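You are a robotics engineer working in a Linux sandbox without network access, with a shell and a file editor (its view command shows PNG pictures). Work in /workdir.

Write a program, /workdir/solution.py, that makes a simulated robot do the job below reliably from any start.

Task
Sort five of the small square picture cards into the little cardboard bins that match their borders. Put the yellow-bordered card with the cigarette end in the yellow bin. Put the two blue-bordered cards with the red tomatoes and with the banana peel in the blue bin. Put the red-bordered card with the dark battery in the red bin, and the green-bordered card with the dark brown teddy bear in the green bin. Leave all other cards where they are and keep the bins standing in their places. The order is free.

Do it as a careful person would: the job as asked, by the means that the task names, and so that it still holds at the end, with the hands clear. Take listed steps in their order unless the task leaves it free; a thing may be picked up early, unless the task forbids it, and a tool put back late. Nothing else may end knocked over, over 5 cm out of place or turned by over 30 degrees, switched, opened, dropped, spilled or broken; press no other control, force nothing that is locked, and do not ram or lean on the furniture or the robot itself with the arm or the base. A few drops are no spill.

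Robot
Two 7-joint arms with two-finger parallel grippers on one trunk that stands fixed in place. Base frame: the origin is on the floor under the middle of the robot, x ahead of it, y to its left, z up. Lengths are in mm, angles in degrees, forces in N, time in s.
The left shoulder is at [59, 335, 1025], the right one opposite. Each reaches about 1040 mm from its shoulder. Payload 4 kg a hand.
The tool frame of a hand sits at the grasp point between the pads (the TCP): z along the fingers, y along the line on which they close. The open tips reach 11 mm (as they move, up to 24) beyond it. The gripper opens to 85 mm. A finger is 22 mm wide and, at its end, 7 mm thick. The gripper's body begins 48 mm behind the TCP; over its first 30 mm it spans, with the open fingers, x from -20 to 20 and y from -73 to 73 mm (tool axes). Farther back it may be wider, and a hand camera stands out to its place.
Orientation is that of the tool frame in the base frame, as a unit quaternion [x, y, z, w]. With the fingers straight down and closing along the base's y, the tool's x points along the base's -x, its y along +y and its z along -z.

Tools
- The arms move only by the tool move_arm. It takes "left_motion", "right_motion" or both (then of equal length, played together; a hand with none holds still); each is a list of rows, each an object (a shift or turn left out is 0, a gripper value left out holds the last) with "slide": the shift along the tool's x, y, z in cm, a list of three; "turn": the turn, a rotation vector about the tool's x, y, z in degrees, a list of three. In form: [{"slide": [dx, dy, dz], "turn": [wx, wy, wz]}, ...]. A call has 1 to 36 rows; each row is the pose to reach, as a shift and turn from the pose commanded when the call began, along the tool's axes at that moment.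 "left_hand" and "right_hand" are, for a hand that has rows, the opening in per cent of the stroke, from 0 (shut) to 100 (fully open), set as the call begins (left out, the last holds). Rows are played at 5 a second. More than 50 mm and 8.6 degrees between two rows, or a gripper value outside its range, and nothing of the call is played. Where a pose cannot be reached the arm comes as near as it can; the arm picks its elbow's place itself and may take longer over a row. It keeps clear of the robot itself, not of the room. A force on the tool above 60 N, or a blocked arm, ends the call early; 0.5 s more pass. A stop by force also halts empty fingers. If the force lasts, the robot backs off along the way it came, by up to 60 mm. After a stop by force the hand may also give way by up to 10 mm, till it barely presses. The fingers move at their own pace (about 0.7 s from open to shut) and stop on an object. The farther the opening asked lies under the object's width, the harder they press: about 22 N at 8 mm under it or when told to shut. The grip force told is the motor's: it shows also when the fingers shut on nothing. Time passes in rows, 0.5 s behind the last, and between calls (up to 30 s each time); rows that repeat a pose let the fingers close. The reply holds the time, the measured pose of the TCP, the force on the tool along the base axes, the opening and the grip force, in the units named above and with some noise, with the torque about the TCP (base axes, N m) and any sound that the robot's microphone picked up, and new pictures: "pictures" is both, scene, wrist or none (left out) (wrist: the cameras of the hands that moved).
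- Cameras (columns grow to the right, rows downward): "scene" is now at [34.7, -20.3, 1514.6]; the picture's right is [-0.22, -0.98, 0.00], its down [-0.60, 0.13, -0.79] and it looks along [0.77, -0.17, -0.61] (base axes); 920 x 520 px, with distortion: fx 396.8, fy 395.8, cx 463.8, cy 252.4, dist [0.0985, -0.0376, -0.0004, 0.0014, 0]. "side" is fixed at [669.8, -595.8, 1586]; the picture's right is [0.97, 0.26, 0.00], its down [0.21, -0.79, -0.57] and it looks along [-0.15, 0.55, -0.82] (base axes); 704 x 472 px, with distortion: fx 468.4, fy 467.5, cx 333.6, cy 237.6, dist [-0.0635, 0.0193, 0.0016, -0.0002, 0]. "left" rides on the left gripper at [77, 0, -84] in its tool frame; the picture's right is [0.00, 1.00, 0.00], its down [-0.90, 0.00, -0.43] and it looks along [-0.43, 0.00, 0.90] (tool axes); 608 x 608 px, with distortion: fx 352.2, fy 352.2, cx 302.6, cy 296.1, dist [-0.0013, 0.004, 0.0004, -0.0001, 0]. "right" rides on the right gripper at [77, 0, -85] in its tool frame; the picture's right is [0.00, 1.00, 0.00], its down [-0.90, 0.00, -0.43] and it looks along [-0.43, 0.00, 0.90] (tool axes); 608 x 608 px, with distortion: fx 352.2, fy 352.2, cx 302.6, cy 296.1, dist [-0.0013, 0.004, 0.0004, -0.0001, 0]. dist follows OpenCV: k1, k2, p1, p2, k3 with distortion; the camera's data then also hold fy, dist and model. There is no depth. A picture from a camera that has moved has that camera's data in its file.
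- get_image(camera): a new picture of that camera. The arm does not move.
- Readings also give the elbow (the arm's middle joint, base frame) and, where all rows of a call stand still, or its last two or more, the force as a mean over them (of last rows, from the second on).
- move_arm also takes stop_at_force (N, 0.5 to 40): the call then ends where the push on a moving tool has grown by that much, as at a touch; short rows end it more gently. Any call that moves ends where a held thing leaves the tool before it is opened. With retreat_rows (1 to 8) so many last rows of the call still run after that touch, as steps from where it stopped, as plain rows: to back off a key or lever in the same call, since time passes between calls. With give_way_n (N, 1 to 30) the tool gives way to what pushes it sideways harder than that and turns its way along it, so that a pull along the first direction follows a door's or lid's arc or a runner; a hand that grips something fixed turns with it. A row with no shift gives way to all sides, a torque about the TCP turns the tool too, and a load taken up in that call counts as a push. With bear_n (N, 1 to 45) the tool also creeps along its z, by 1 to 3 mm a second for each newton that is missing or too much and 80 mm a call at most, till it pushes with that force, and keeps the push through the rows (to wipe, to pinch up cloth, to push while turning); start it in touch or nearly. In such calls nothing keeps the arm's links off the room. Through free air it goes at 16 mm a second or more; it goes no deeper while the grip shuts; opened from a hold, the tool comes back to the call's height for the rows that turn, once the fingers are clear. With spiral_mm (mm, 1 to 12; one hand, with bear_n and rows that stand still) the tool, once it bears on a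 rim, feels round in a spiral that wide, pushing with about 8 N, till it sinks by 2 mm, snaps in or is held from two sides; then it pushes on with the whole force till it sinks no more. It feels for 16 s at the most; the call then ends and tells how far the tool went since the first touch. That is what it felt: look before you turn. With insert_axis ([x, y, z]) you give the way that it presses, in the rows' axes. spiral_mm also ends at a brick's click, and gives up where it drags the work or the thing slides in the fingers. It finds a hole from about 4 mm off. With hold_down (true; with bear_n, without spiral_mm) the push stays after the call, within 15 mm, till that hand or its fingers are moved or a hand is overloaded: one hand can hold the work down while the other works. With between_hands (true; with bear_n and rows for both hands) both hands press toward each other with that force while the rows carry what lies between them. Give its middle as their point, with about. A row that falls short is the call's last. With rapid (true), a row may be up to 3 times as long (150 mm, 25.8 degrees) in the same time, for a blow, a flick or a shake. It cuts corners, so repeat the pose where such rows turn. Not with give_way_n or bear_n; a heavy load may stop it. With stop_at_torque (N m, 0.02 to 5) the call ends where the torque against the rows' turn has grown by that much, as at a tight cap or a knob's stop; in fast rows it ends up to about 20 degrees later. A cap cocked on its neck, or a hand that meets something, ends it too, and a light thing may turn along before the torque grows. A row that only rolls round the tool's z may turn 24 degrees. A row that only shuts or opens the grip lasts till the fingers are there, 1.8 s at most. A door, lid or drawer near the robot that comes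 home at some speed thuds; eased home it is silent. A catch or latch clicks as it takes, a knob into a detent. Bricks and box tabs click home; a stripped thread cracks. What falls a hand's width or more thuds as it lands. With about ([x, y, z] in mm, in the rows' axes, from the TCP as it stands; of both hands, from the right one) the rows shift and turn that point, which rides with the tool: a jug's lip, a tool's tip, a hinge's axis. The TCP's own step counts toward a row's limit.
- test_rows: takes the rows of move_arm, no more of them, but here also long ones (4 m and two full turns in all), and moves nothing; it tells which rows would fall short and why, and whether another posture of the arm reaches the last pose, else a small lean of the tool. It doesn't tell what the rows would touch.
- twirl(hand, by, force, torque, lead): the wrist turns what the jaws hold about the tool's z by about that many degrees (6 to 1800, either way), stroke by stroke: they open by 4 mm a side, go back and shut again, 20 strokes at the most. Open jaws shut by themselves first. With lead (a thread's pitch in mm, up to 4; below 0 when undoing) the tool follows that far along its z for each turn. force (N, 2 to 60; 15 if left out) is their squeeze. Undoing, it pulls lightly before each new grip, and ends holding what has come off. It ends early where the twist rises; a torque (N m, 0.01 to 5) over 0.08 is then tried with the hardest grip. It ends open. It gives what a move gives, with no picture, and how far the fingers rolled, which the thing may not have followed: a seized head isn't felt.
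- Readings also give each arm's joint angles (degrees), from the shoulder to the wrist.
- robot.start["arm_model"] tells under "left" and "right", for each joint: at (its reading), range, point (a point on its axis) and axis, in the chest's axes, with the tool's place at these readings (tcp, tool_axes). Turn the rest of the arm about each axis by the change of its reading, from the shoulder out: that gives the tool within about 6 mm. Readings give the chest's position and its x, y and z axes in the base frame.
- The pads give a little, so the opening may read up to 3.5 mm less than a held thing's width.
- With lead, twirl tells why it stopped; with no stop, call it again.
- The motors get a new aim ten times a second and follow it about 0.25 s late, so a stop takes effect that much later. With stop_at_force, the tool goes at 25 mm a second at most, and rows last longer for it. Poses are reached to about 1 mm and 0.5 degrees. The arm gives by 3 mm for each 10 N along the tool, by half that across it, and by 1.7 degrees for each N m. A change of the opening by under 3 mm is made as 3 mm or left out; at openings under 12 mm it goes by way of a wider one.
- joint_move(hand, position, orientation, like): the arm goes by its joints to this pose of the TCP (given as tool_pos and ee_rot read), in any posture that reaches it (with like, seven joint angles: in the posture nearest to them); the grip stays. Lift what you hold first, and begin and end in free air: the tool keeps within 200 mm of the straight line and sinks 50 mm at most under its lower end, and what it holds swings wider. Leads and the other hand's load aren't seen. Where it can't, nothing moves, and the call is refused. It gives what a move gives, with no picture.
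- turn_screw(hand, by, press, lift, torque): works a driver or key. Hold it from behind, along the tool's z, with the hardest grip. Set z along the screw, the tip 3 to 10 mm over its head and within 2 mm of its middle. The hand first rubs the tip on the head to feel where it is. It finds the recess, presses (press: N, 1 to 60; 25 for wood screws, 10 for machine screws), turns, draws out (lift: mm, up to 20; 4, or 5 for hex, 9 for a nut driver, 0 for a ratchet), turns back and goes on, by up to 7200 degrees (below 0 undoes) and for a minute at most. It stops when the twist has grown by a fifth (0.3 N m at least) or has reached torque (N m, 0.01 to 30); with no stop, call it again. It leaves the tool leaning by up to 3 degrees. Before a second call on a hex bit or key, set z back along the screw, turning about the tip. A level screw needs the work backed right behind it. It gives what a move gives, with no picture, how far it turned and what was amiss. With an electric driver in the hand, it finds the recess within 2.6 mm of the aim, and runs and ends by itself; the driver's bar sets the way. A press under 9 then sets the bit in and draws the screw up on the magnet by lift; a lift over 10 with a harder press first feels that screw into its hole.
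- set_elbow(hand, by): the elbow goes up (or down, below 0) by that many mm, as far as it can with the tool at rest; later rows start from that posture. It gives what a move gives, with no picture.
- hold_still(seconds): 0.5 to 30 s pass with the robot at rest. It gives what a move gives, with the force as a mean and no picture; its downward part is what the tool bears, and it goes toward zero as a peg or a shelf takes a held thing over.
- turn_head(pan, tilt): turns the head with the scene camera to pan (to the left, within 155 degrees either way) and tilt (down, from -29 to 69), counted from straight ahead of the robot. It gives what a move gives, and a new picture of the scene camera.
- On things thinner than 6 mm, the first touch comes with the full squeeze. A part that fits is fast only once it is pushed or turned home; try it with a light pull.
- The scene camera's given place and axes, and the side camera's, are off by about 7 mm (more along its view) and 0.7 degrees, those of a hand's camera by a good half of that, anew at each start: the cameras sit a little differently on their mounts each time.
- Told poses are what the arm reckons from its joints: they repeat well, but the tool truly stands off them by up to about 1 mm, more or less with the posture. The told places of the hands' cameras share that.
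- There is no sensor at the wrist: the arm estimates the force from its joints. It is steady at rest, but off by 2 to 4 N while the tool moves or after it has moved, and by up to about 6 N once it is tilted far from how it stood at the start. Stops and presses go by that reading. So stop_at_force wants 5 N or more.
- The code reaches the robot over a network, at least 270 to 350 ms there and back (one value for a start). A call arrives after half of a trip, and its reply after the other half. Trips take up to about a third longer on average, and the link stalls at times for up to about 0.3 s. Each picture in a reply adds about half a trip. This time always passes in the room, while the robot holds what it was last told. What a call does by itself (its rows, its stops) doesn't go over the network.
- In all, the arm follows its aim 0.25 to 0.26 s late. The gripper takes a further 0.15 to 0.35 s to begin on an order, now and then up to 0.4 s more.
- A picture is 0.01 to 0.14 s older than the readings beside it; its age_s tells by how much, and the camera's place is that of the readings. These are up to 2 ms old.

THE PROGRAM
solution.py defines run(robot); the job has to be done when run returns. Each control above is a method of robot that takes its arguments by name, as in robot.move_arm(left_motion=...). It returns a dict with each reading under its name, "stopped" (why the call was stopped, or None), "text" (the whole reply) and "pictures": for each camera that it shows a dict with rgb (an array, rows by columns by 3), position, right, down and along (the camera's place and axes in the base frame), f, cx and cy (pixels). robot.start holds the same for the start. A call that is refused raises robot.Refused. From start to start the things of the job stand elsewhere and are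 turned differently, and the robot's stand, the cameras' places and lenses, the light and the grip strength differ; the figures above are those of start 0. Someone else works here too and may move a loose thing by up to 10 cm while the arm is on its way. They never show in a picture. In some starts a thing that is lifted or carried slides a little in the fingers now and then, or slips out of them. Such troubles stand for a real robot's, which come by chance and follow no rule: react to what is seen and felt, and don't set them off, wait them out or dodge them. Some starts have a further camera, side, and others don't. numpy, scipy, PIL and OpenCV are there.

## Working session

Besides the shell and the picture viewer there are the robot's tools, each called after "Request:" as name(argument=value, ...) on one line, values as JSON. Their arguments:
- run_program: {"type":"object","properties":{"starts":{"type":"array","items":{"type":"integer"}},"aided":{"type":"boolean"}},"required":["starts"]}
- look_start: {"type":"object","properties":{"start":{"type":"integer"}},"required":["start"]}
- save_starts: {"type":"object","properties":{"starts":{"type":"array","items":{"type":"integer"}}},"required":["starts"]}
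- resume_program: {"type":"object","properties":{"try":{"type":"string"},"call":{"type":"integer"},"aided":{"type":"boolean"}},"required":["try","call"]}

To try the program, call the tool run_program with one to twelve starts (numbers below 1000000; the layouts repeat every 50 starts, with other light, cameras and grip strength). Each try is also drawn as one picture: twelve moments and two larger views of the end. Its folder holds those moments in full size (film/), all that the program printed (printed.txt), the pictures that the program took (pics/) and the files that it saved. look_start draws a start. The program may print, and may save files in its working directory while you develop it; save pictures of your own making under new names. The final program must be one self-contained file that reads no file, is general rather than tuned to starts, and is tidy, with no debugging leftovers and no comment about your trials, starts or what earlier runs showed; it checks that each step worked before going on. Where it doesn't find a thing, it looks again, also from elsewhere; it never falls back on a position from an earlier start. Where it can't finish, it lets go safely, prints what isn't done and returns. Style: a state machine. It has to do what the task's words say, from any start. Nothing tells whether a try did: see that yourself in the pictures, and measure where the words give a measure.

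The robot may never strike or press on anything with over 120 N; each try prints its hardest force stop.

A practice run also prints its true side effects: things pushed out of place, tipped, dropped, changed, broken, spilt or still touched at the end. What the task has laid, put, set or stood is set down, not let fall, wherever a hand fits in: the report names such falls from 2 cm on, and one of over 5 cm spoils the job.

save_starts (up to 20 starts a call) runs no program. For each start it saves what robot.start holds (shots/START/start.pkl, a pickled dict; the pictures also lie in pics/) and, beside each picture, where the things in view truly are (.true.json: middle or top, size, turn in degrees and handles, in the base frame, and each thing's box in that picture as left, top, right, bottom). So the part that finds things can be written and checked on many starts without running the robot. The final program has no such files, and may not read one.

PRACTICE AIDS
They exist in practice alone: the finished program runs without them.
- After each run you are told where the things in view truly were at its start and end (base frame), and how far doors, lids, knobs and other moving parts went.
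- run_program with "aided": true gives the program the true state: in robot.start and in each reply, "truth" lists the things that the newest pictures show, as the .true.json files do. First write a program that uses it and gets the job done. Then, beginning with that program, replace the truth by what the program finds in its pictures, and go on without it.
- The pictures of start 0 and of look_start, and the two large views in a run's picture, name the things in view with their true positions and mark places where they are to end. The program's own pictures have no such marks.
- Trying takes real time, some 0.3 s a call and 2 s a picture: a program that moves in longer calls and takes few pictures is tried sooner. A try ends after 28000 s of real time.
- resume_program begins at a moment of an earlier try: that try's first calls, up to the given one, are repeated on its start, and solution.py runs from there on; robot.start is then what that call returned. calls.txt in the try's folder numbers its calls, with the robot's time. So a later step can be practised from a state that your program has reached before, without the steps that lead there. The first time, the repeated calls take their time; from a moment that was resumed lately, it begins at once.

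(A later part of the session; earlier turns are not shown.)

View /workdir/v/a.png

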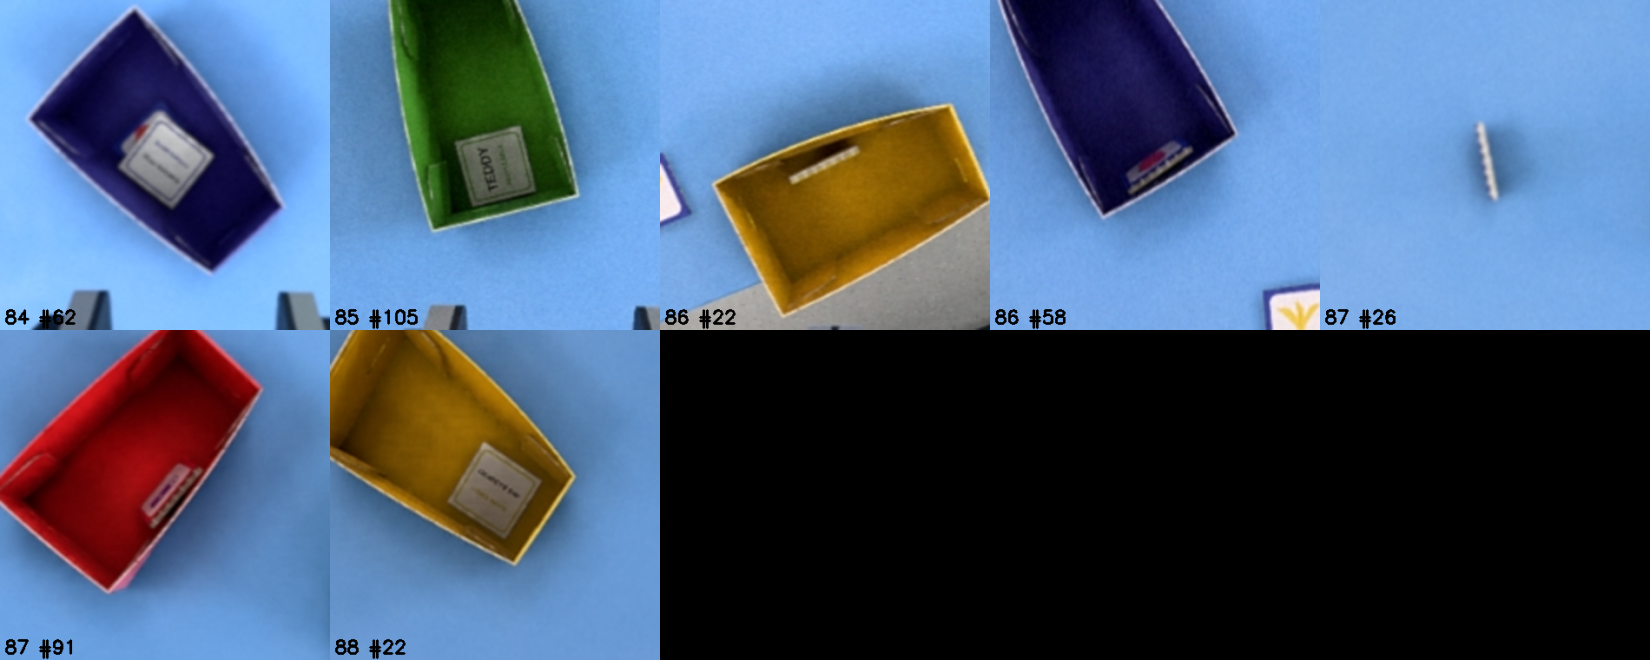

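```bash
cd /workdir && awk '/#25 /,/#35 /' runs/015_start85/log.txt | grep -v "bin " | cut -c1-190 | head -36
```

```text
   #25 t95.4 r n5 [693.3, -17.1, 938.3] yaw 26 lean [12.5, 6.2] err [-0.4, 1.1, 0.6] 0.5 op 35.2 0.1 F 2.7 PIC 
     cards [('ban', 0.99, [-1.8, -1.3]), ('tom', 0.98, [0.2, -0.7]), ('cig', 0.84, [-1.2, -1.4])]
CHOOSE ['cigarette end']
   plan ('right', 1, 20, 0) 1.8 True
   cpu 2.1
APPROACH ['cigarette end']
   #26 t99.8 r n2 [667.6, -22.1, 938.3] yaw 27 lean [12.5, 6.3] err [-0.2, 0.6, -0.4] 0.3 op 39.2 0.1 F 1.3 PIC 
     cards [('ban', 0.99, [-1.7, -1.6]), ('tom', 0.98, [0.2, -0.9]), ('cig', 0.84, [-1.1, -1.7])]
   plan ('right', 1, 20, 0) 1.7 True
ALIGN ['cigarette end']
   #27 t103.8 r n4 [713.5, 1.1, 852.1] yaw 23 lean [18.4, 7.8] err [0.2, -0.3, 0.3] 0.3 op 39.2 0.1 F 2.4  
   #28 t107.1 r n12 [713.5, 1.1, 798.9] yaw 23 lean [18.4, 7.8] err [-0.5, -0.5, 0.1] 0.3 op 39.2 0.0 F 1.2 PIC 
     cards [('cig', 0.69, [-0.4, -1.1])]
VERIFY ['cigarette end']
   #29 t109.9 r n5 [713.3, 0.9, 852.1] yaw 23 lean [18.4, 7.7] err [0.1, -0.4, -0.8] 0.3 op 39.2 0.2 F 1.8  
   #30 t111.8 r n4 [667.6, -22.4, 938.3] yaw 27 lean [12.5, 6.3] err [0.1, 0.0, -0.5] 0.3 op 39.2 0.1 F 1.4 PIC 
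     cards [('ban', 0.99, [-1.4, -1.7]), ('tom', 0.98, [0.4, -1.1]), ('cig', 0.84, [-0.9, -1.8])]
CHOOSE ['cigarette end']
   #31 t118.2 r n15 [479.9, -500.3, 1074.8] yaw 0 lean [0.0, 0.0] err [-1.1, 0.4, 1.3] 0.3 op 39.2 0.1 F 1.6  
   plan ('left', 1, 20, -4) 3.0 True
   cpu 1.8
APPROACH ['cigarette end']
   #32 t122.8 l n15 [667.3, 24.9, 937.3] yaw -27 lean [12.5, -6.3] err [0.4, -0.0, 0.2] 0.1 op 39.2 0.1 F 0.6 PIC 
     cards [('ban', 0.98, [3.0, -0.1]), ('cig', 0.9, [1.9, 0.2]), ('tom', 0.74, [1.9, 0.2])]
   plan ('left', 1, 20, -4) 3.0 True
   cpu 1.8
ALIGN ['cigarette end']
   #33 t127.9 l n11 [712.9, 1.4, 852.1] yaw 24 lean [18.3, 8.2] err [0.8, -0.1, -0.1] 0.1 op 39.2 0.0 F 1.6  
   #34 t131.2 l n12 [712.9, 1.4, 798.9] yaw 24 lean [18.3, 8.2] err [-0.9, -0.0, 0.4] 0.3 op 39.2 0.1 F 0.4 PIC 
     cards [('cig', 0.7, [1.1, 0.3])]
VERIFY ['cigarette end']
   #35 t134.1 l n5 [712.4, 1.4, 852.1] yaw 24 lean [18.3, 8.1] err [0.6, -0.4, -1.0] 0.1 op 39.2 0.0 F 1.3  
```

```bash
cd /workdir && ls && wc -l src/*.py && cat build.sh && cat src/p1_cards.py
```

```text
__pycache__
ba.py
build.sh
cal.pkl
crop.py
data.py
dev_tail.py
drops.py
ed.py
exlib.py
exp_drop.py
exp_flip.py
exp_old.py
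fitsk.py
grasps.py
lib.py
mktpl.py
mont.py
mounts.pkl
obs.pkl
pics
rec.py
runs
shots
solution.py
src
src_v1
start0
summ.py
t10.py
t11.py
t12.py
t13.py
t14.py
t2.py
t3.py
t4.py
t5.py
t6.py
t7.py
t8.py
t9.py
t_cards.py
tpl.pkl
truth.py
v
  234 src/p1_cards.py
   56 src/p2_calib.py
  155 src/p3_bins.py
  193 src/p4_arm.py
  281 src/p5_plan.py
  400 src/p6_job.py
 1319 total
#!/bin/bash
cd /workdir; cat src/p*.py > solution.py
[ "$1" = dev ] && cat dev_tail.py >> solution.py
python -m py_compile solution.py && wc -l solution.py
from contextlib import suppress
from copy import copy
from dataclasses import dataclass, replace
from enum import Enum, auto
from functools import lru_cache
from itertools import product

import cv2
import numpy as np
from scipy.sparse.csgraph import dijkstra
from scipy.spatial.transform import Rotation

UP = np.array([0.0, 0.0, 1.0])
CARD_HALF = 15.0
CARD_THICKNESS = 2.7
WHITE_ON_TABLE, WHITE_IN_BIN = 0.72, 0.45  # the least ratio of the weakest to the strongest channel on a card's back

BORDER_RGB = {"blue": (0.27, 0.31, 0.67), "yellow": (0.96, 0.91, 0.50),
              "red": (0.77, 0.19, 0.27), "green": (0.66, 0.84, 0.48)}

# Each card: the colour of its border, and a sketch of its picture as strokes (rgb, x0, y0, x1, y1, radius).
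CARDS = {
    "cigarette end": ("yellow", [((0.87, 0.57, 0.51), -4.0, 8.2, -1.4, 4.2, 2.1),
                                 ((0.23, 0.20, 0.23), 2.3, -3.3, 4.4, -1.8, 1.1)]),
    "tomato": ("blue", [((0.95, 0.35, 0.34), -2.8, 0.3, -0.8, 0.6, 6.6),
                        ((0.95, 0.42, 0.41), 5.0, 0.0, 6.7, 0.4, 5.9)]),
    "banana peel": ("blue", [((0.99, 0.88, 0.40), -0.1, 4.0, -7.8, -5.0, 1.5),
                             ((0.99, 0.88, 0.40), -1.1, 5.2, -0.7, -6.1, 1.5),
                             ((0.99, 0.88, 0.40), -0.4, 2.5, 6.4, -4.9, 1.7),
                             ((0.46, 0.36, 0.22), -1.0, 9.3, -0.6, 7.1, 0.5)]),
    "battery": ("red", [((0.19, 0.35, 0.68), -2.5, 3.6, 6.9, 3.5, 2.6),
                        ((0.19, 0.35, 0.68), -3.2, 0.1, 7.1, 0.1, 2.3),
                        ((0.77, 0.83, 0.93), -4.9, 4.3, -5.5, -0.2, 2.6),
                        ((0.87, 0.94, 1.00), 3.0, 1.9, 3.7, 1.7, 1.3)]),
    "teddy bear": ("green", [((0.31, 0.15, 0.19), -3.9, 3.6, -3.4, 3.8, 5.0),
                             ((0.31, 0.15, 0.19), -5.9, 9.5, -8.1, 0.4, 1.8),
                             ((0.31, 0.15, 0.19), 4.6, 1.8, 7.3, 2.1, 6.3),
                             ((0.31, 0.15, 0.19), 9.0, 0.0, 8.1, -6.3, 2.2),
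                             ((0.63, 0.20, 0.27), 4.3, 1.2, 7.7, 0.6, 2.2)]),
}


def turned(points, yaw):
    """Points (..., 2) turned about the origin by yaw (radians)."""
    c, s = np.cos(yaw), np.sin(yaw)
    return np.asarray(points) @ np.array([[c, s], [-s, c]])


def at_height(xy, z):
    xy = np.asarray(xy, float)
    return np.concatenate([xy, np.broadcast_to(z, xy.shape[:-1])[..., None]], axis=-1)


def square_grid(half, step):
    """Cell centres (n, n, 2) of a square round the origin; x runs along the columns."""
    ticks = np.arange(-half + step / 2, half, step)
    return np.stack(np.meshgrid(ticks, ticks), axis=-1)


class View:
    """A picture with its camera."""

    def __init__(self, picture, position):
        self.rgb = np.asarray(picture["rgb"], np.float32)
        self.position = position
        self.axes = np.array([picture["right"], picture["down"], picture["along"]], float)
        self.focal = np.array([picture["f"], picture.get("fy", picture["f"])], float)
        self.centre = np.array([picture["cx"], picture["cy"]], float)
        self.dist = np.array(picture.get("dist", np.zeros(5)), float)
        self.clear = np.pad(np.ones(np.subtract(self.rgb.shape[:2], 2), np.uint8), 1)

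    def in_frame(self, origin, axes):
        """The same view with its camera given in another frame."""
        view = copy(self)
        view.position, view.axes = (self.position - origin) @ axes, self.axes @ axes
        return view

    def cover(self, corners):
        """Marks the part of the picture that a convex thing with these corners hides."""
        hull = cv2.convexHull(self.project(corners.reshape(-1, 3)).astype(np.int32))
        cv2.fillConvexPoly(self.clear, hull, 0)
        cv2.polylines(self.clear, [hull], True, 0, 7)

    def project(self, points):
        local = (np.asarray(points) - self.position) @ self.axes.T
        flat = np.clip(local[..., :2] / np.maximum(local[..., 2:], 1.0), -1.6, 1.6)
        x, y = flat[..., 0], flat[..., 1]
        k1, k2, p1, p2, k3 = self.dist
        r2 = x * x + y * y
        radial = 1 + r2 * (k1 + r2 * (k2 + r2 * k3))
        bent = np.stack([x * radial + 2 * p1 * x * y + p2 * (r2 + 2 * x * x),
                         y * radial + 2 * p2 * x * y + p1 * (r2 + 2 * y * y)], axis=-1)
        return bent * self.focal + self.centre

    def cast(self, pixels, z):
        """Where the rays through these pixels meet the level z."""
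        flat = (np.reshape(pixels, (-1, 1, 2)) - self.centre) / self.focal
        rays = at_height(cv2.undistortPoints(flat, np.eye(3), self.dist)[:, 0], 1.0) @ self.axes
        return self.position[:2] + rays[:, :2] * (self.position[2] - z) / np.maximum(-rays[:, 2:], 0.2)

    def sample(self, pixels, image=None):
        """The picture (or an image of its size) at an (n, m, 2) array of pixels."""
        image = self.rgb if image is None else image
        return cv2.remap(image, pixels.astype(np.float32), None, cv2.INTER_LINEAR, borderMode=cv2.BORDER_REPLICATE)

    def mm_per_pixel(self, point):
        return float(np.linalg.norm(point - self.position) / self.focal[0])


@dataclass
class Card:
    name: str
    xy: np.ndarray
    yaw: float
    likeness: float
    face_down: bool = False


FACE = square_grid(14.0, 1.0)
FACE_RADIUS = np.abs(FACE).max(axis=-1)


@lru_cache(maxsize=None)
def sketch(name, blur):
    """The card's face on the FACE grid, blurred by so many mm: its colours, and its share in each cell."""
    border, strokes = CARDS[name]
    grid = square_grid(20.0, 0.25)
    image = np.zeros(grid.shape[:2] + (4,), np.float32)
    image[np.abs(grid).max(axis=-1) < CARD_HALF] = BORDER_RGB[border] + (1.0,)
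    image[np.linalg.norm(np.maximum(np.abs(grid) - 9.5, 0), axis=-1) < 3.3] = 1.0
    for rgb, x0, y0, x1, y1, radius in strokes:
        line, offset = np.array([x1 - x0, y1 - y0]), grid - (x0, y0)
        along = np.clip(offset @ line / (line @ line), 0, 1)
        image[np.linalg.norm(offset - along[..., None] * line, axis=-1) < radius, :3] = rgb
    image = cv2.GaussianBlur(image, (0, 0), 4 * blur)[24:-24, 24:-24]
    image = cv2.resize(image, FACE.shape[:2], interpolation=cv2.INTER_AREA)
    return image[..., :3], image[..., 3:]


def whitened(view, pose, z, name, blur):
    """The face seen at pose = (x, y, yaw), freed from the light's colour and from the ground blurred into it."""
    colours, share = sketch(name, blur)
    seen = view.sample(view.project(at_height(pose[:2] + turned(FACE, pose[2]), z)))
    around = view.sample(view.project(at_height(pose[:2] + turned(FACE[None, FACE_RADIUS > 13][:, ::3] * 1.4, pose[2]), z)))
    seen = seen - (1 - share) * around.mean(axis=(0, 1))
    light = (seen * colours).sum(axis=(0, 1)) / (colours * colours).sum(axis=(0, 1))
    return seen / np.maximum(light, 1.0), colours


def correlation(a, b):
    a, b = a - a.mean(), b - b.mean()
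    return float((a * b).sum() / np.sqrt((a * a).sum() * (b * b).sum() + 1e-9))


def likeness(view, pose, z, name, blur):
    """How well both the picture and the border agree with the sketch (1 at best)."""
    seen, colours = whitened(view, pose, z, name, blur)
    return min(correlation(seen[part], colours[part]) for part in (FACE_RADIUS < 11, FACE_RADIUS > 9))


def peaks(ground, response, degrees, least):
    """The poses (x, y, yaw) at which a square filter's response(yaw) over the ground peaks, each with its height."""
    yaws = np.radians(np.arange(0, 90, degrees))
    responses = np.array([response(yaw) for yaw in yaws])
    best = responses.max(axis=0)
    rows, columns = np.nonzero((best == cv2.dilate(best, np.ones((13, 13), np.uint8))) & (best > least))
    found = [(np.append(ground[r, c], yaws[responses[:, r, c].argmax()]), best[r, c]) for r, c in zip(rows, columns)]
    return sorted(found, key=lambda peak: -peak[1])


def card_outlines(view, z, centre, half, most):
    """Poses of the strongest pale squares with a darker frame, within half of centre."""
    step = 1.25
    ground = centre + square_grid(half + 22, step)
    pale = view.sample(view.project(at_height(ground, z))).min(axis=-1)
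    level = cv2.blur(pale, (27, 27)) + 8

    def response(yaw):
        radius = np.abs(turned(square_grid(20.5 * step, step), -yaw)).max(axis=-1)
        inner, frame = np.exp(-(radius - 11) ** 2), np.exp(-(radius - 15) ** 2 / 3)
        return cv2.filter2D(pale, -1, np.float32(inner / inner.sum() - frame / frame.sum())) / level

    return [pose for pose, _ in peaks(ground, response, 7.5, 0.1)[:most]]


def find_cards(view, z, centre, half, most=100):
    """The wanted cards whose faces lie on the level z within half of centre, best first."""
    cards = []
    for outline in card_outlines(view, z, centre, half, most):
        blur = max(0.25, round(3.2 * view.mm_per_pixel(at_height(outline[:2], z))) / 4)
        trials = [(name, outline + (0, 0, quarter * np.pi / 2)) for name in CARDS for quarter in range(4)]
        scores = [likeness(view, pose, z, name, blur) for name, pose in trials]
        if max(scores) < 0.45:
            continue
        name, pose = trials[int(np.argmax(scores))]
        pose = refine(lambda p: np.subtract(*whitened(view, p, z, name, blur)).ravel(), pose, (0.4, 0.4, 0.03), 0.15)
        cards.append(Card(name, pose[:2], pose[2], likeness(view, pose, z, name, blur)))
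    return sorted(cards, key=lambda card: -card.likeness)


def colourfulness(view, pose, z):
    """How far the most coloured patch on the face seen at pose = (x, y, yaw) is from the face's own white."""
    seen = cv2.GaussianBlur(view.sample(view.project(at_height(pose[:2] + turned(FACE, pose[2]), z))), (0, 0), 1.2)
    seen = seen[FACE_RADIUS < 11]
    return np.ptp(seen / (np.percentile(seen, 85, axis=0) + 1), axis=-1).max()


def find_backs(view, z, centre, half, name, whiteness):
    """The cards that lie face down within half of centre, given that name: white squares without a picture."""
    step = 0.8
    ground = centre + square_grid(half + 22, step)
    pixels = view.project(at_height(ground, z))
    rgb = view.sample(pixels)
    white = (rgb.min(axis=-1) > whiteness * rgb.max(axis=-1)) * view.sample(pixels, view.clear)
    white = cv2.morphologyEx(white, cv2.MORPH_CLOSE, np.ones((5, 5), np.uint8)).astype(np.float32)

    def response(yaw):
        radius = np.abs(turned(square_grid(33.5 * step, step), -yaw)).max(axis=-1)
        edge, beyond = (radius > 12.5) & (radius < CARD_HALF), (radius > CARD_HALF) & (radius < 18)
        return cv2.filter2D(white, -1, np.float32(edge / edge.sum() - beyond / beyond.sum())) / 0.8

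    return [Card(name, pose[:2], pose[2], score, face_down=True) for pose, score in peaks(ground, response, 2.0, 0.78)[:12]
            if colourfulness(view, pose, z) < 0.16]


def refine(residuals, start, steps, tolerance, rounds=5):
    """Gauss-Newton with central differences; residuals far beyond tolerance count little."""
    x = np.array(start, float)
    for _ in range(rounds):
        r = residuals(x)
        slopes = np.column_stack([(residuals(x + d) - residuals(x - d)) / 2 for d in np.diag(steps)])
        weight = 1 / np.sqrt(1 + (r / tolerance) ** 2)
        x -= np.clip(np.linalg.lstsq(slopes * weight[:, None], r * weight, rcond=1e-4)[0], -8, 8) * steps
    return x
```

```bash
cd /workdir && cat src/p6_job.py
```

```text
SURE = 0.85
PLAUSIBLE = 0.7
MOST_ATTEMPTS = 12
MOST_ENTRIES = 5
MOST_MISHAPS = 20
CARRY_CLEARANCE = 16.0


class State(Enum):
    SURVEY = auto()
    CHOOSE = auto()
    SEARCH = auto()
    APPROACH = auto()
    DRAG = auto()
    ALIGN = auto()
    GRASP = auto()
    LIFT = auto()
    CARRY = auto()
    LOWER = auto()
    RELEASE = auto()
    SET_DOWN = auto()
    VERIFY = auto()
    RECOVER = auto()
    FINISH = auto()
    DONE = auto()


class Job:
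    """The state machine: each state is the method of its name, and returns the next state."""

    def __init__(self, robot):
        self.robot = robot
        self.arms = [Arm(robot, side) for side in ("left", "right")]
        self.arm = self.arms[1]
        self.table, self.touches, self.x_range = None, [], None
        self.cards, self.bins, self.missing = {}, {}, set(CARDS) | set(BORDER_RGB)
        self.todo, self.handled, self.sorted = list(CARDS), set(), set()
        self.attempts = dict.fromkeys(CARDS, 0)
        self.failed = {name: [] for name in CARDS}
        self.plan = self.hold = self.release_pose = None
        self.entries = self.mishaps = 0

    def run(self):
        state = State.SURVEY
        while state is not State.DONE:
            try:
                state = self.step(state)
            except (Interrupted, self.robot.Refused) as trouble:
                print(f"{state.name} was cut short: {trouble}")
                self.mishaps += 1
                state = State.RECOVER if self.mishaps < MOST_MISHAPS + 3 else State.DONE
        for name, (colour, _) in CARDS.items():
            if name not in self.sorted:
                print(f"Not done: the {name} card was not seen in the {colour} bin.")

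    def step(self, state):
        return getattr(self, state.name.lower())()

    # What is known

    @property
    def name(self):
        return self.todo[0]

    @property
    def card(self):
        return self.cards[self.name]

    @property
    def colour(self):
        return CARDS[self.name][0]

    @property
    def goal(self):
        return self.bins[self.colour]

    @property
    def rim(self):
        return self.table + BIN_HEIGHT

    @property
    def face(self):
        return self.table + CARD_THICKNESS

    def surroundings(self, sightings=()):
        """What the hand has to keep clear of near the card in work: the other cards, the bins and the table."""
        others = [card for name, card in self.cards.items() if name != self.name and name not in self.sorted]
        others += [card for card in sightings if np.linalg.norm(card.xy - self.card.xy) > 28]
        return others, list(self.bins.values()), self.table

    def note_bins(self, view):
        """Takes down the bins in this view; gives their colours."""
        seen = {colour: find_bin(view, self.rim, colour) for colour in BORDER_RGB}
        seen = {colour: place for colour, place in seen.items() if place}
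        self.bins.update(seen)
        self.missing -= set(seen)
        return set(seen)

    def credible(self, card):
        """Whether to trust a sighting. Bins shade, tint and hide cards, so less will do for one expected at a bin."""
        expected = card.name in self.cards and np.linalg.norm(card.xy - self.cards[card.name].xy) < 110
        gap = min(gaps_to_bin(at_height(card.xy, 0.0), place, BIN_HEIGHT) for place in self.bins.values())
        return card.likeness > (PLAUSIBLE if expected and gap < 32 else SURE)

    def note_cards(self, sightings):
        """Takes down the best credible sighting of each card; gives their names."""
        seen = {card.name: card for card in sorted(filter(self.credible, sightings), key=lambda card: card.likeness)}
        for name, card in seen.items():
            goal = self.bins.get(CARDS[name][0])
            if goal and lies_in(card.xy, goal):
                self.sorted.add(name)
            if name in self.cards and np.linalg.norm(card.xy - self.cards[name].xy) > 20:
                self.failed[name].clear()
        self.cards.update(seen)
        self.missing -= set(seen)
        return set(seen)

    def backs(self, view, centre, half, whiteness):
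        """The face-down cards in this view that may be the one in work."""
        known = [card for name, card in self.cards.items() if name != self.name and card.face_down]
        return [back for back in find_backs(view, self.face, centre, half, self.name, whiteness)
                if all(np.linalg.norm(back.xy - card.xy) > 6 for card in known)]

    def sightings(self, view, half, most):
        """The cards that the view shows within half of where the card in work should be."""
        backs = self.backs(view, self.card.xy, 10, WHITE_ON_TABLE) if self.card.face_down else []
        return find_cards(view, self.face, self.card.xy, half, most) + backs

    def check_grip(self):
        if not self.arm.holds_something:
            raise Interrupted("the fingers are empty")

    def check_hold(self, view):
        """Takes down how the card sits in the fingers; tells whether it has kept its seat."""
        self.check_grip()
        before, pose = self.hold, self.arm.pose
        self.hold = measure_hold(view.in_frame(pose.point, pose.axes), before, self.name)
        return np.linalg.norm(self.hold.corners() - before.corners(), axis=1).max() < 2.5

    def forget_hold(self):
        self.card.xy, self.hold = self.arm.pose.to_base(self.hold.middle)[:2], None

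    # Moves

    def raised(self, pose):
        """The pose, lifted if need be so that the hand and its card pass over the bins."""
        points = gripper_points(GRIP_OPENING)
        if self.hold:
            points = np.concatenate([points, self.hold.corners()])
        return pose.shifted(UP * max(0.0, self.rim + CARRY_CLEARANCE - pose.to_base(points)[:, 2].min()))

    def rise(self):
        clear = self.raised(self.arm.aim)
        if clear.point[2] - self.arm.aim.point[2] > 4:
            self.arm.move(clear, speed=80)

    def use(self, arm):
        """Makes this the working arm, with the other one out of its way."""
        if arm is not self.arm:
            self.rise()
            self.arm.park()
            self.arm = arm

    def nearest_arm(self, xy):
        """The arm whose shoulder is nearest, with a bonus for the working one."""
        return min(self.arms, key=lambda arm: np.linalg.norm(xy - arm.shoulder[:2]) - 60 * (arm is self.arm))

    def look_at(self, xy, height, opening=None):
        self.rise()
        pose = self.raised(self.arm.viewpoint(at_height(xy, self.table), height))
        return self.arm.move(pose, opening=opening, look=True)

    def carry_over(self, pose):
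        """Takes the held card round the bins to over this pose; gives the view from there."""
        self.rise()
        others, bins, _ = self.surroundings()
        way = route(self.arm.aim, self.raised(pose), others, bins, self.x_range)
        return self.arm.move(*map(self.raised, way), speed=160, look=True)

    def locate_goal(self, view):
        """Takes down the goal bin's place from this close view, or else from a look around; tells if it was found."""
        place = fit_rim(view, self.goal, self.rim, self.colour)
        visible, agreeing = rim_agreement(view, place, self.rim, self.colour)
        if visible > 0.35 and agreeing > 0.65:
            self.bins[self.colour] = place
            return True
        outward = heading(self.arm.bearing(place.xy))
        return any(self.colour in self.note_bins(self.look_at(place.xy + way * outward, 300)) for way in (0, -90, 90))

    def grasp_failed(self):
        self.failed[self.name].append(self.plan.key)
        return State.VERIFY

    # States

    def survey(self):
        """Two pictures from each hand give the cameras' true places, the table's height, the bins and the cards."""
        for arm in self.arms:
            arm.unwind()
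        for x in (730.0, 620.0, 820.0):
            pairs = []
            for arm in self.arms:
                stations = [arm.viewpoint(np.array([x, arm.sign * y, arm.shoulder[2]]), 190) for y in (120, 380)]
                pairs.append([arm.move(station, look=True) for station in stations])
                arm.calibrate(pairs[-1])
            views = sum(pairs, [])
            for level in levels(pairs):
                self.table, self.bins = level - CARD_THICKNESS / 2, {}
                if len(set().union(*map(self.note_bins, views))) >= 2:
                    self.note_cards([card for view in views for card in find_cards(view, self.face, view.position[:2], 300)])
                    self.missing = (set(CARDS) - set(self.cards)) | (set(BORDER_RGB) - set(self.bins))
                    xs = [thing.xy[0] for thing in [*self.cards.values(), *self.bins.values()]]
                    self.x_range = (min(xs) - 15, max(xs) + 60)
                    self.arms[0].park()
                    return State.CHOOSE
        print("No table with bins was found.")
        return State.DONE

    def choose(self):
        """Takes the next card, and the arm that suits it. A card that gives trouble waits for the others."""
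        self.plan = None
        self.todo = [name for name in self.todo if name not in self.sorted and self.attempts[name] < MOST_ATTEMPTS]
        self.todo.sort(key=lambda name: self.attempts[name] // 4)
        if not self.todo or self.mishaps >= MOST_MISHAPS:
            return State.FINISH
        self.attempts[self.name] += 1
        if {self.name, self.colour} & self.missing:
            return State.SEARCH
        self.plan = plan_grasp(self.arms, self.card, self.goal, self.failed[self.name], *self.surroundings())
        self.use(self.plan.arm if self.plan else self.nearest_arm(self.card.xy))
        return State.APPROACH

    def search(self):
        """Looks for a missing card or bin from over the bins and all over the table, nearest to its last place first."""
        wanted = {self.name, self.colour} & self.missing
        last = [thing.xy for key, thing in {**self.cards, **self.bins}.items() if key in wanted]
        spots = [place.xy for place in self.bins.values()]
        spots += [np.array(xy, float) for xy in product((590, 750, 910), (-420, -140, 140, 420))]
        spots.sort(key=lambda xy: np.linalg.norm(xy - last[0]) if last else -self.arm.sign * xy[1])
        for xy in spots:
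            self.use(self.nearest_arm(xy))
            view = self.look_at(xy, 340)
            self.note_bins(view)
            self.note_cards(find_cards(view, self.face, xy, 220, 50))
            if not wanted & self.missing:
                return State.CHOOSE
        self.attempts[self.name] += MOST_ATTEMPTS // 2
        return State.CHOOSE

    def approach(self):
        """Looks at the card and what stands round it from straight above, and settles how to take it."""
        expected = self.card.xy
        view = self.look_at(expected, 280, opening=APPROACH_OPENING)
        self.note_bins(view)
        sightings = self.sightings(view, 140, 25)
        if self.name not in self.note_cards(sightings):
            return State.VERIFY
        if np.linalg.norm(self.card.xy - expected) > 25 or self.name in self.sorted:
            return State.CHOOSE
        surroundings = self.surroundings(sightings)
        for arms in ([self.arm], self.arms):
            self.plan = plan_grasp(arms, self.card, self.goal, self.failed[self.name], *surroundings)
            if self.plan:
                return State.ALIGN
        self.plan = plan_drag(self.arms, self.card, *surroundings)
        if self.plan:
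            return State.DRAG
        self.attempts[self.name] += MOST_ATTEMPTS // 2
        return State.CHOOSE

    def drag(self):
        """Draws the card along under a light finger tip: clear of what hems it in, or from a rim into the bin."""
        arm, pose = self.plan.arm, self.plan.pose
        self.use(arm)
        arm.move(self.raised(pose), opening=0)
        if not arm.feel(pose.shifted(8 * UP), speed=25) and arm.feel(pose.shifted(-12 * UP), speed=10):
            pressed = arm.aim.shifted(-2 * UP)
            arm.move(pressed, pressed.shifted(self.plan.stroke), speed=20)
        return State.VERIFY

    def align(self):
        """Brings the open fingers just over the card, and corrects the grasp by a close picture."""
        arm, pose, card = self.plan.arm, self.plan.pose, self.card
        self.use(arm)
        arm.move(self.raised(pose), opening=APPROACH_OPENING)
        if arm.feel(pose.shifted(ALIGN_HEIGHT * UP), speed=25, look=True):
            return self.grasp_failed()
        seen = [each for each in self.sightings(arm.view(), 10, 3) if each.name == card.name and each.likeness > PLAUSIBLE]
        if not seen:
            return self.grasp_failed() if self.plan.card_in_view else State.GRASP
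        self.cards[self.name] = seen[0]
        if not near(card, self.card, np.pi / 2):
            return self.grasp_failed()
        self.plan.pose = pose.following(card, self.card)
        return State.GRASP

    def grasp(self):
        """Sets the finger tips on the table beside the card and closes them gently."""
        arm, pose = self.arm, self.plan.pose
        touched = arm.feel(pose.shifted(8 * UP), pose.shifted(-12 * UP), speed=10)
        ground = arm.pose.to_base(gripper_points(APPROACH_OPENING))[:, 2].min()
        if not touched or ground > self.table + 7:
            return self.grasp_failed()
        self.plan.pose = arm.pose
        self.handled.add(self.name)
        arm.set_fingers(GRIP_OPENING)
        if not arm.holds_something or abs(arm.opening - 2 * CARD_HALF) > 1.6:
            arm.set_fingers(APPROACH_OPENING)
            return self.grasp_failed()
        self.touches.append(ground)
        self.table = min(self.touches)
        self.hold, self.entries = hold_from(arm.pose, self.card.xy, ground), 0
        return State.LIFT

    def lift(self):
        """Raises the card over the rims and sees how it sits."""
        self.check_hold(self.arm.move(self.raised(self.arm.aim), speed=80, look=True))
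        return State.CARRY

    def carry(self):
        """Takes the card to over its bin, and corrects the way in by a close picture."""
        self.entries += 1
        place = self.goal
        pose = Releases(self.arm, place, self.table).best(self.hold)[1]
        if pose is None or self.entries > MOST_ENTRIES:
            return State.SET_DOWN
        view = self.carry_over(pose)
        seated = self.check_hold(view)
        if not self.locate_goal(view):
            self.missing.add(self.colour)
            return State.SET_DOWN
        self.release_pose = pose.following(place, self.goal)
        return State.LOWER if seated and near(place, self.goal, 2 * np.pi) else State.CARRY

    def lower(self):
        """Goes down into the bin as far as the hand fits."""
        arm, pose, above = self.arm, self.release_pose, self.raised(self.release_pose)
        if np.linalg.norm(above.point - arm.aim.point) > 10:
            arm.move(above)
        arm.feel(above, pose, speed=25)
        self.check_grip()
        return State.RELEASE if arm.pose.point[2] < pose.point[2] + 5 else State.CARRY

    def release(self):
        """Opens the fingers no wider than there is room for in a bin."""
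        self.forget_hold()
        self.arm.set_fingers(RELEASE_OPENING)
        return State.VERIFY

    def set_down(self):
        """Lays the card back where it came from."""
        self.carry_over(self.plan.pose)
        self.arm.feel(self.plan.pose.shifted(2 * UP), speed=20)
        self.forget_hold()
        self.arm.set_fingers(APPROACH_OPENING)
        return self.grasp_failed()

    def verify(self):
        """Looks where the card lies now: in its bin, or else on the table, on a rim or face down."""
        xy = self.card.xy
        self.missing.add(self.name)
        view = self.look_at(xy, 280)
        self.note_bins(view)
        if self.name in self.note_cards(find_cards(view, self.face, xy, 140, 25)) or self.name not in self.handled:
            return State.CHOOSE
        for card in find_cards(view, self.rim + CARD_THICKNESS, self.goal.xy, 45, 4):
            if card.name == self.name and card.likeness > SURE:
                self.cards[self.name] = card
                self.plan = plan_tip([self.arm, *self.arms], card, self.goal, self.rim)
                return State.DRAG if self.plan else State.CHOOSE
        outside = [back for back in self.backs(view, xy, 100, WHITE_ON_TABLE)
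                   if not any(lies_in(back.xy, place) for place in self.bins.values())]
        if not self.note_cards(outside):
            self.note_cards([back for back in self.backs(view, self.goal.xy, 20, WHITE_IN_BIN) if lies_in(back.xy, self.goal)])
        return State.CHOOSE

    def recover(self):
        """Goes on after a move that was cut short."""
        if self.x_range is None:
            return State.SURVEY
        if self.hold and self.arm.holds_something:
            return State.SET_DOWN
        if self.hold:
            print(f"The {self.name} card slipped out of the fingers.")
            return State.RELEASE
        self.rise()
        self.arm.park()
        self.arm.unwind()
        return self.grasp_failed() if isinstance(self.plan, Grasp) else State.CHOOSE

    def finish(self):
        self.rise()
        self.arm.park()
        return State.DONE


def run(robot):
    Job(robot).run()
```

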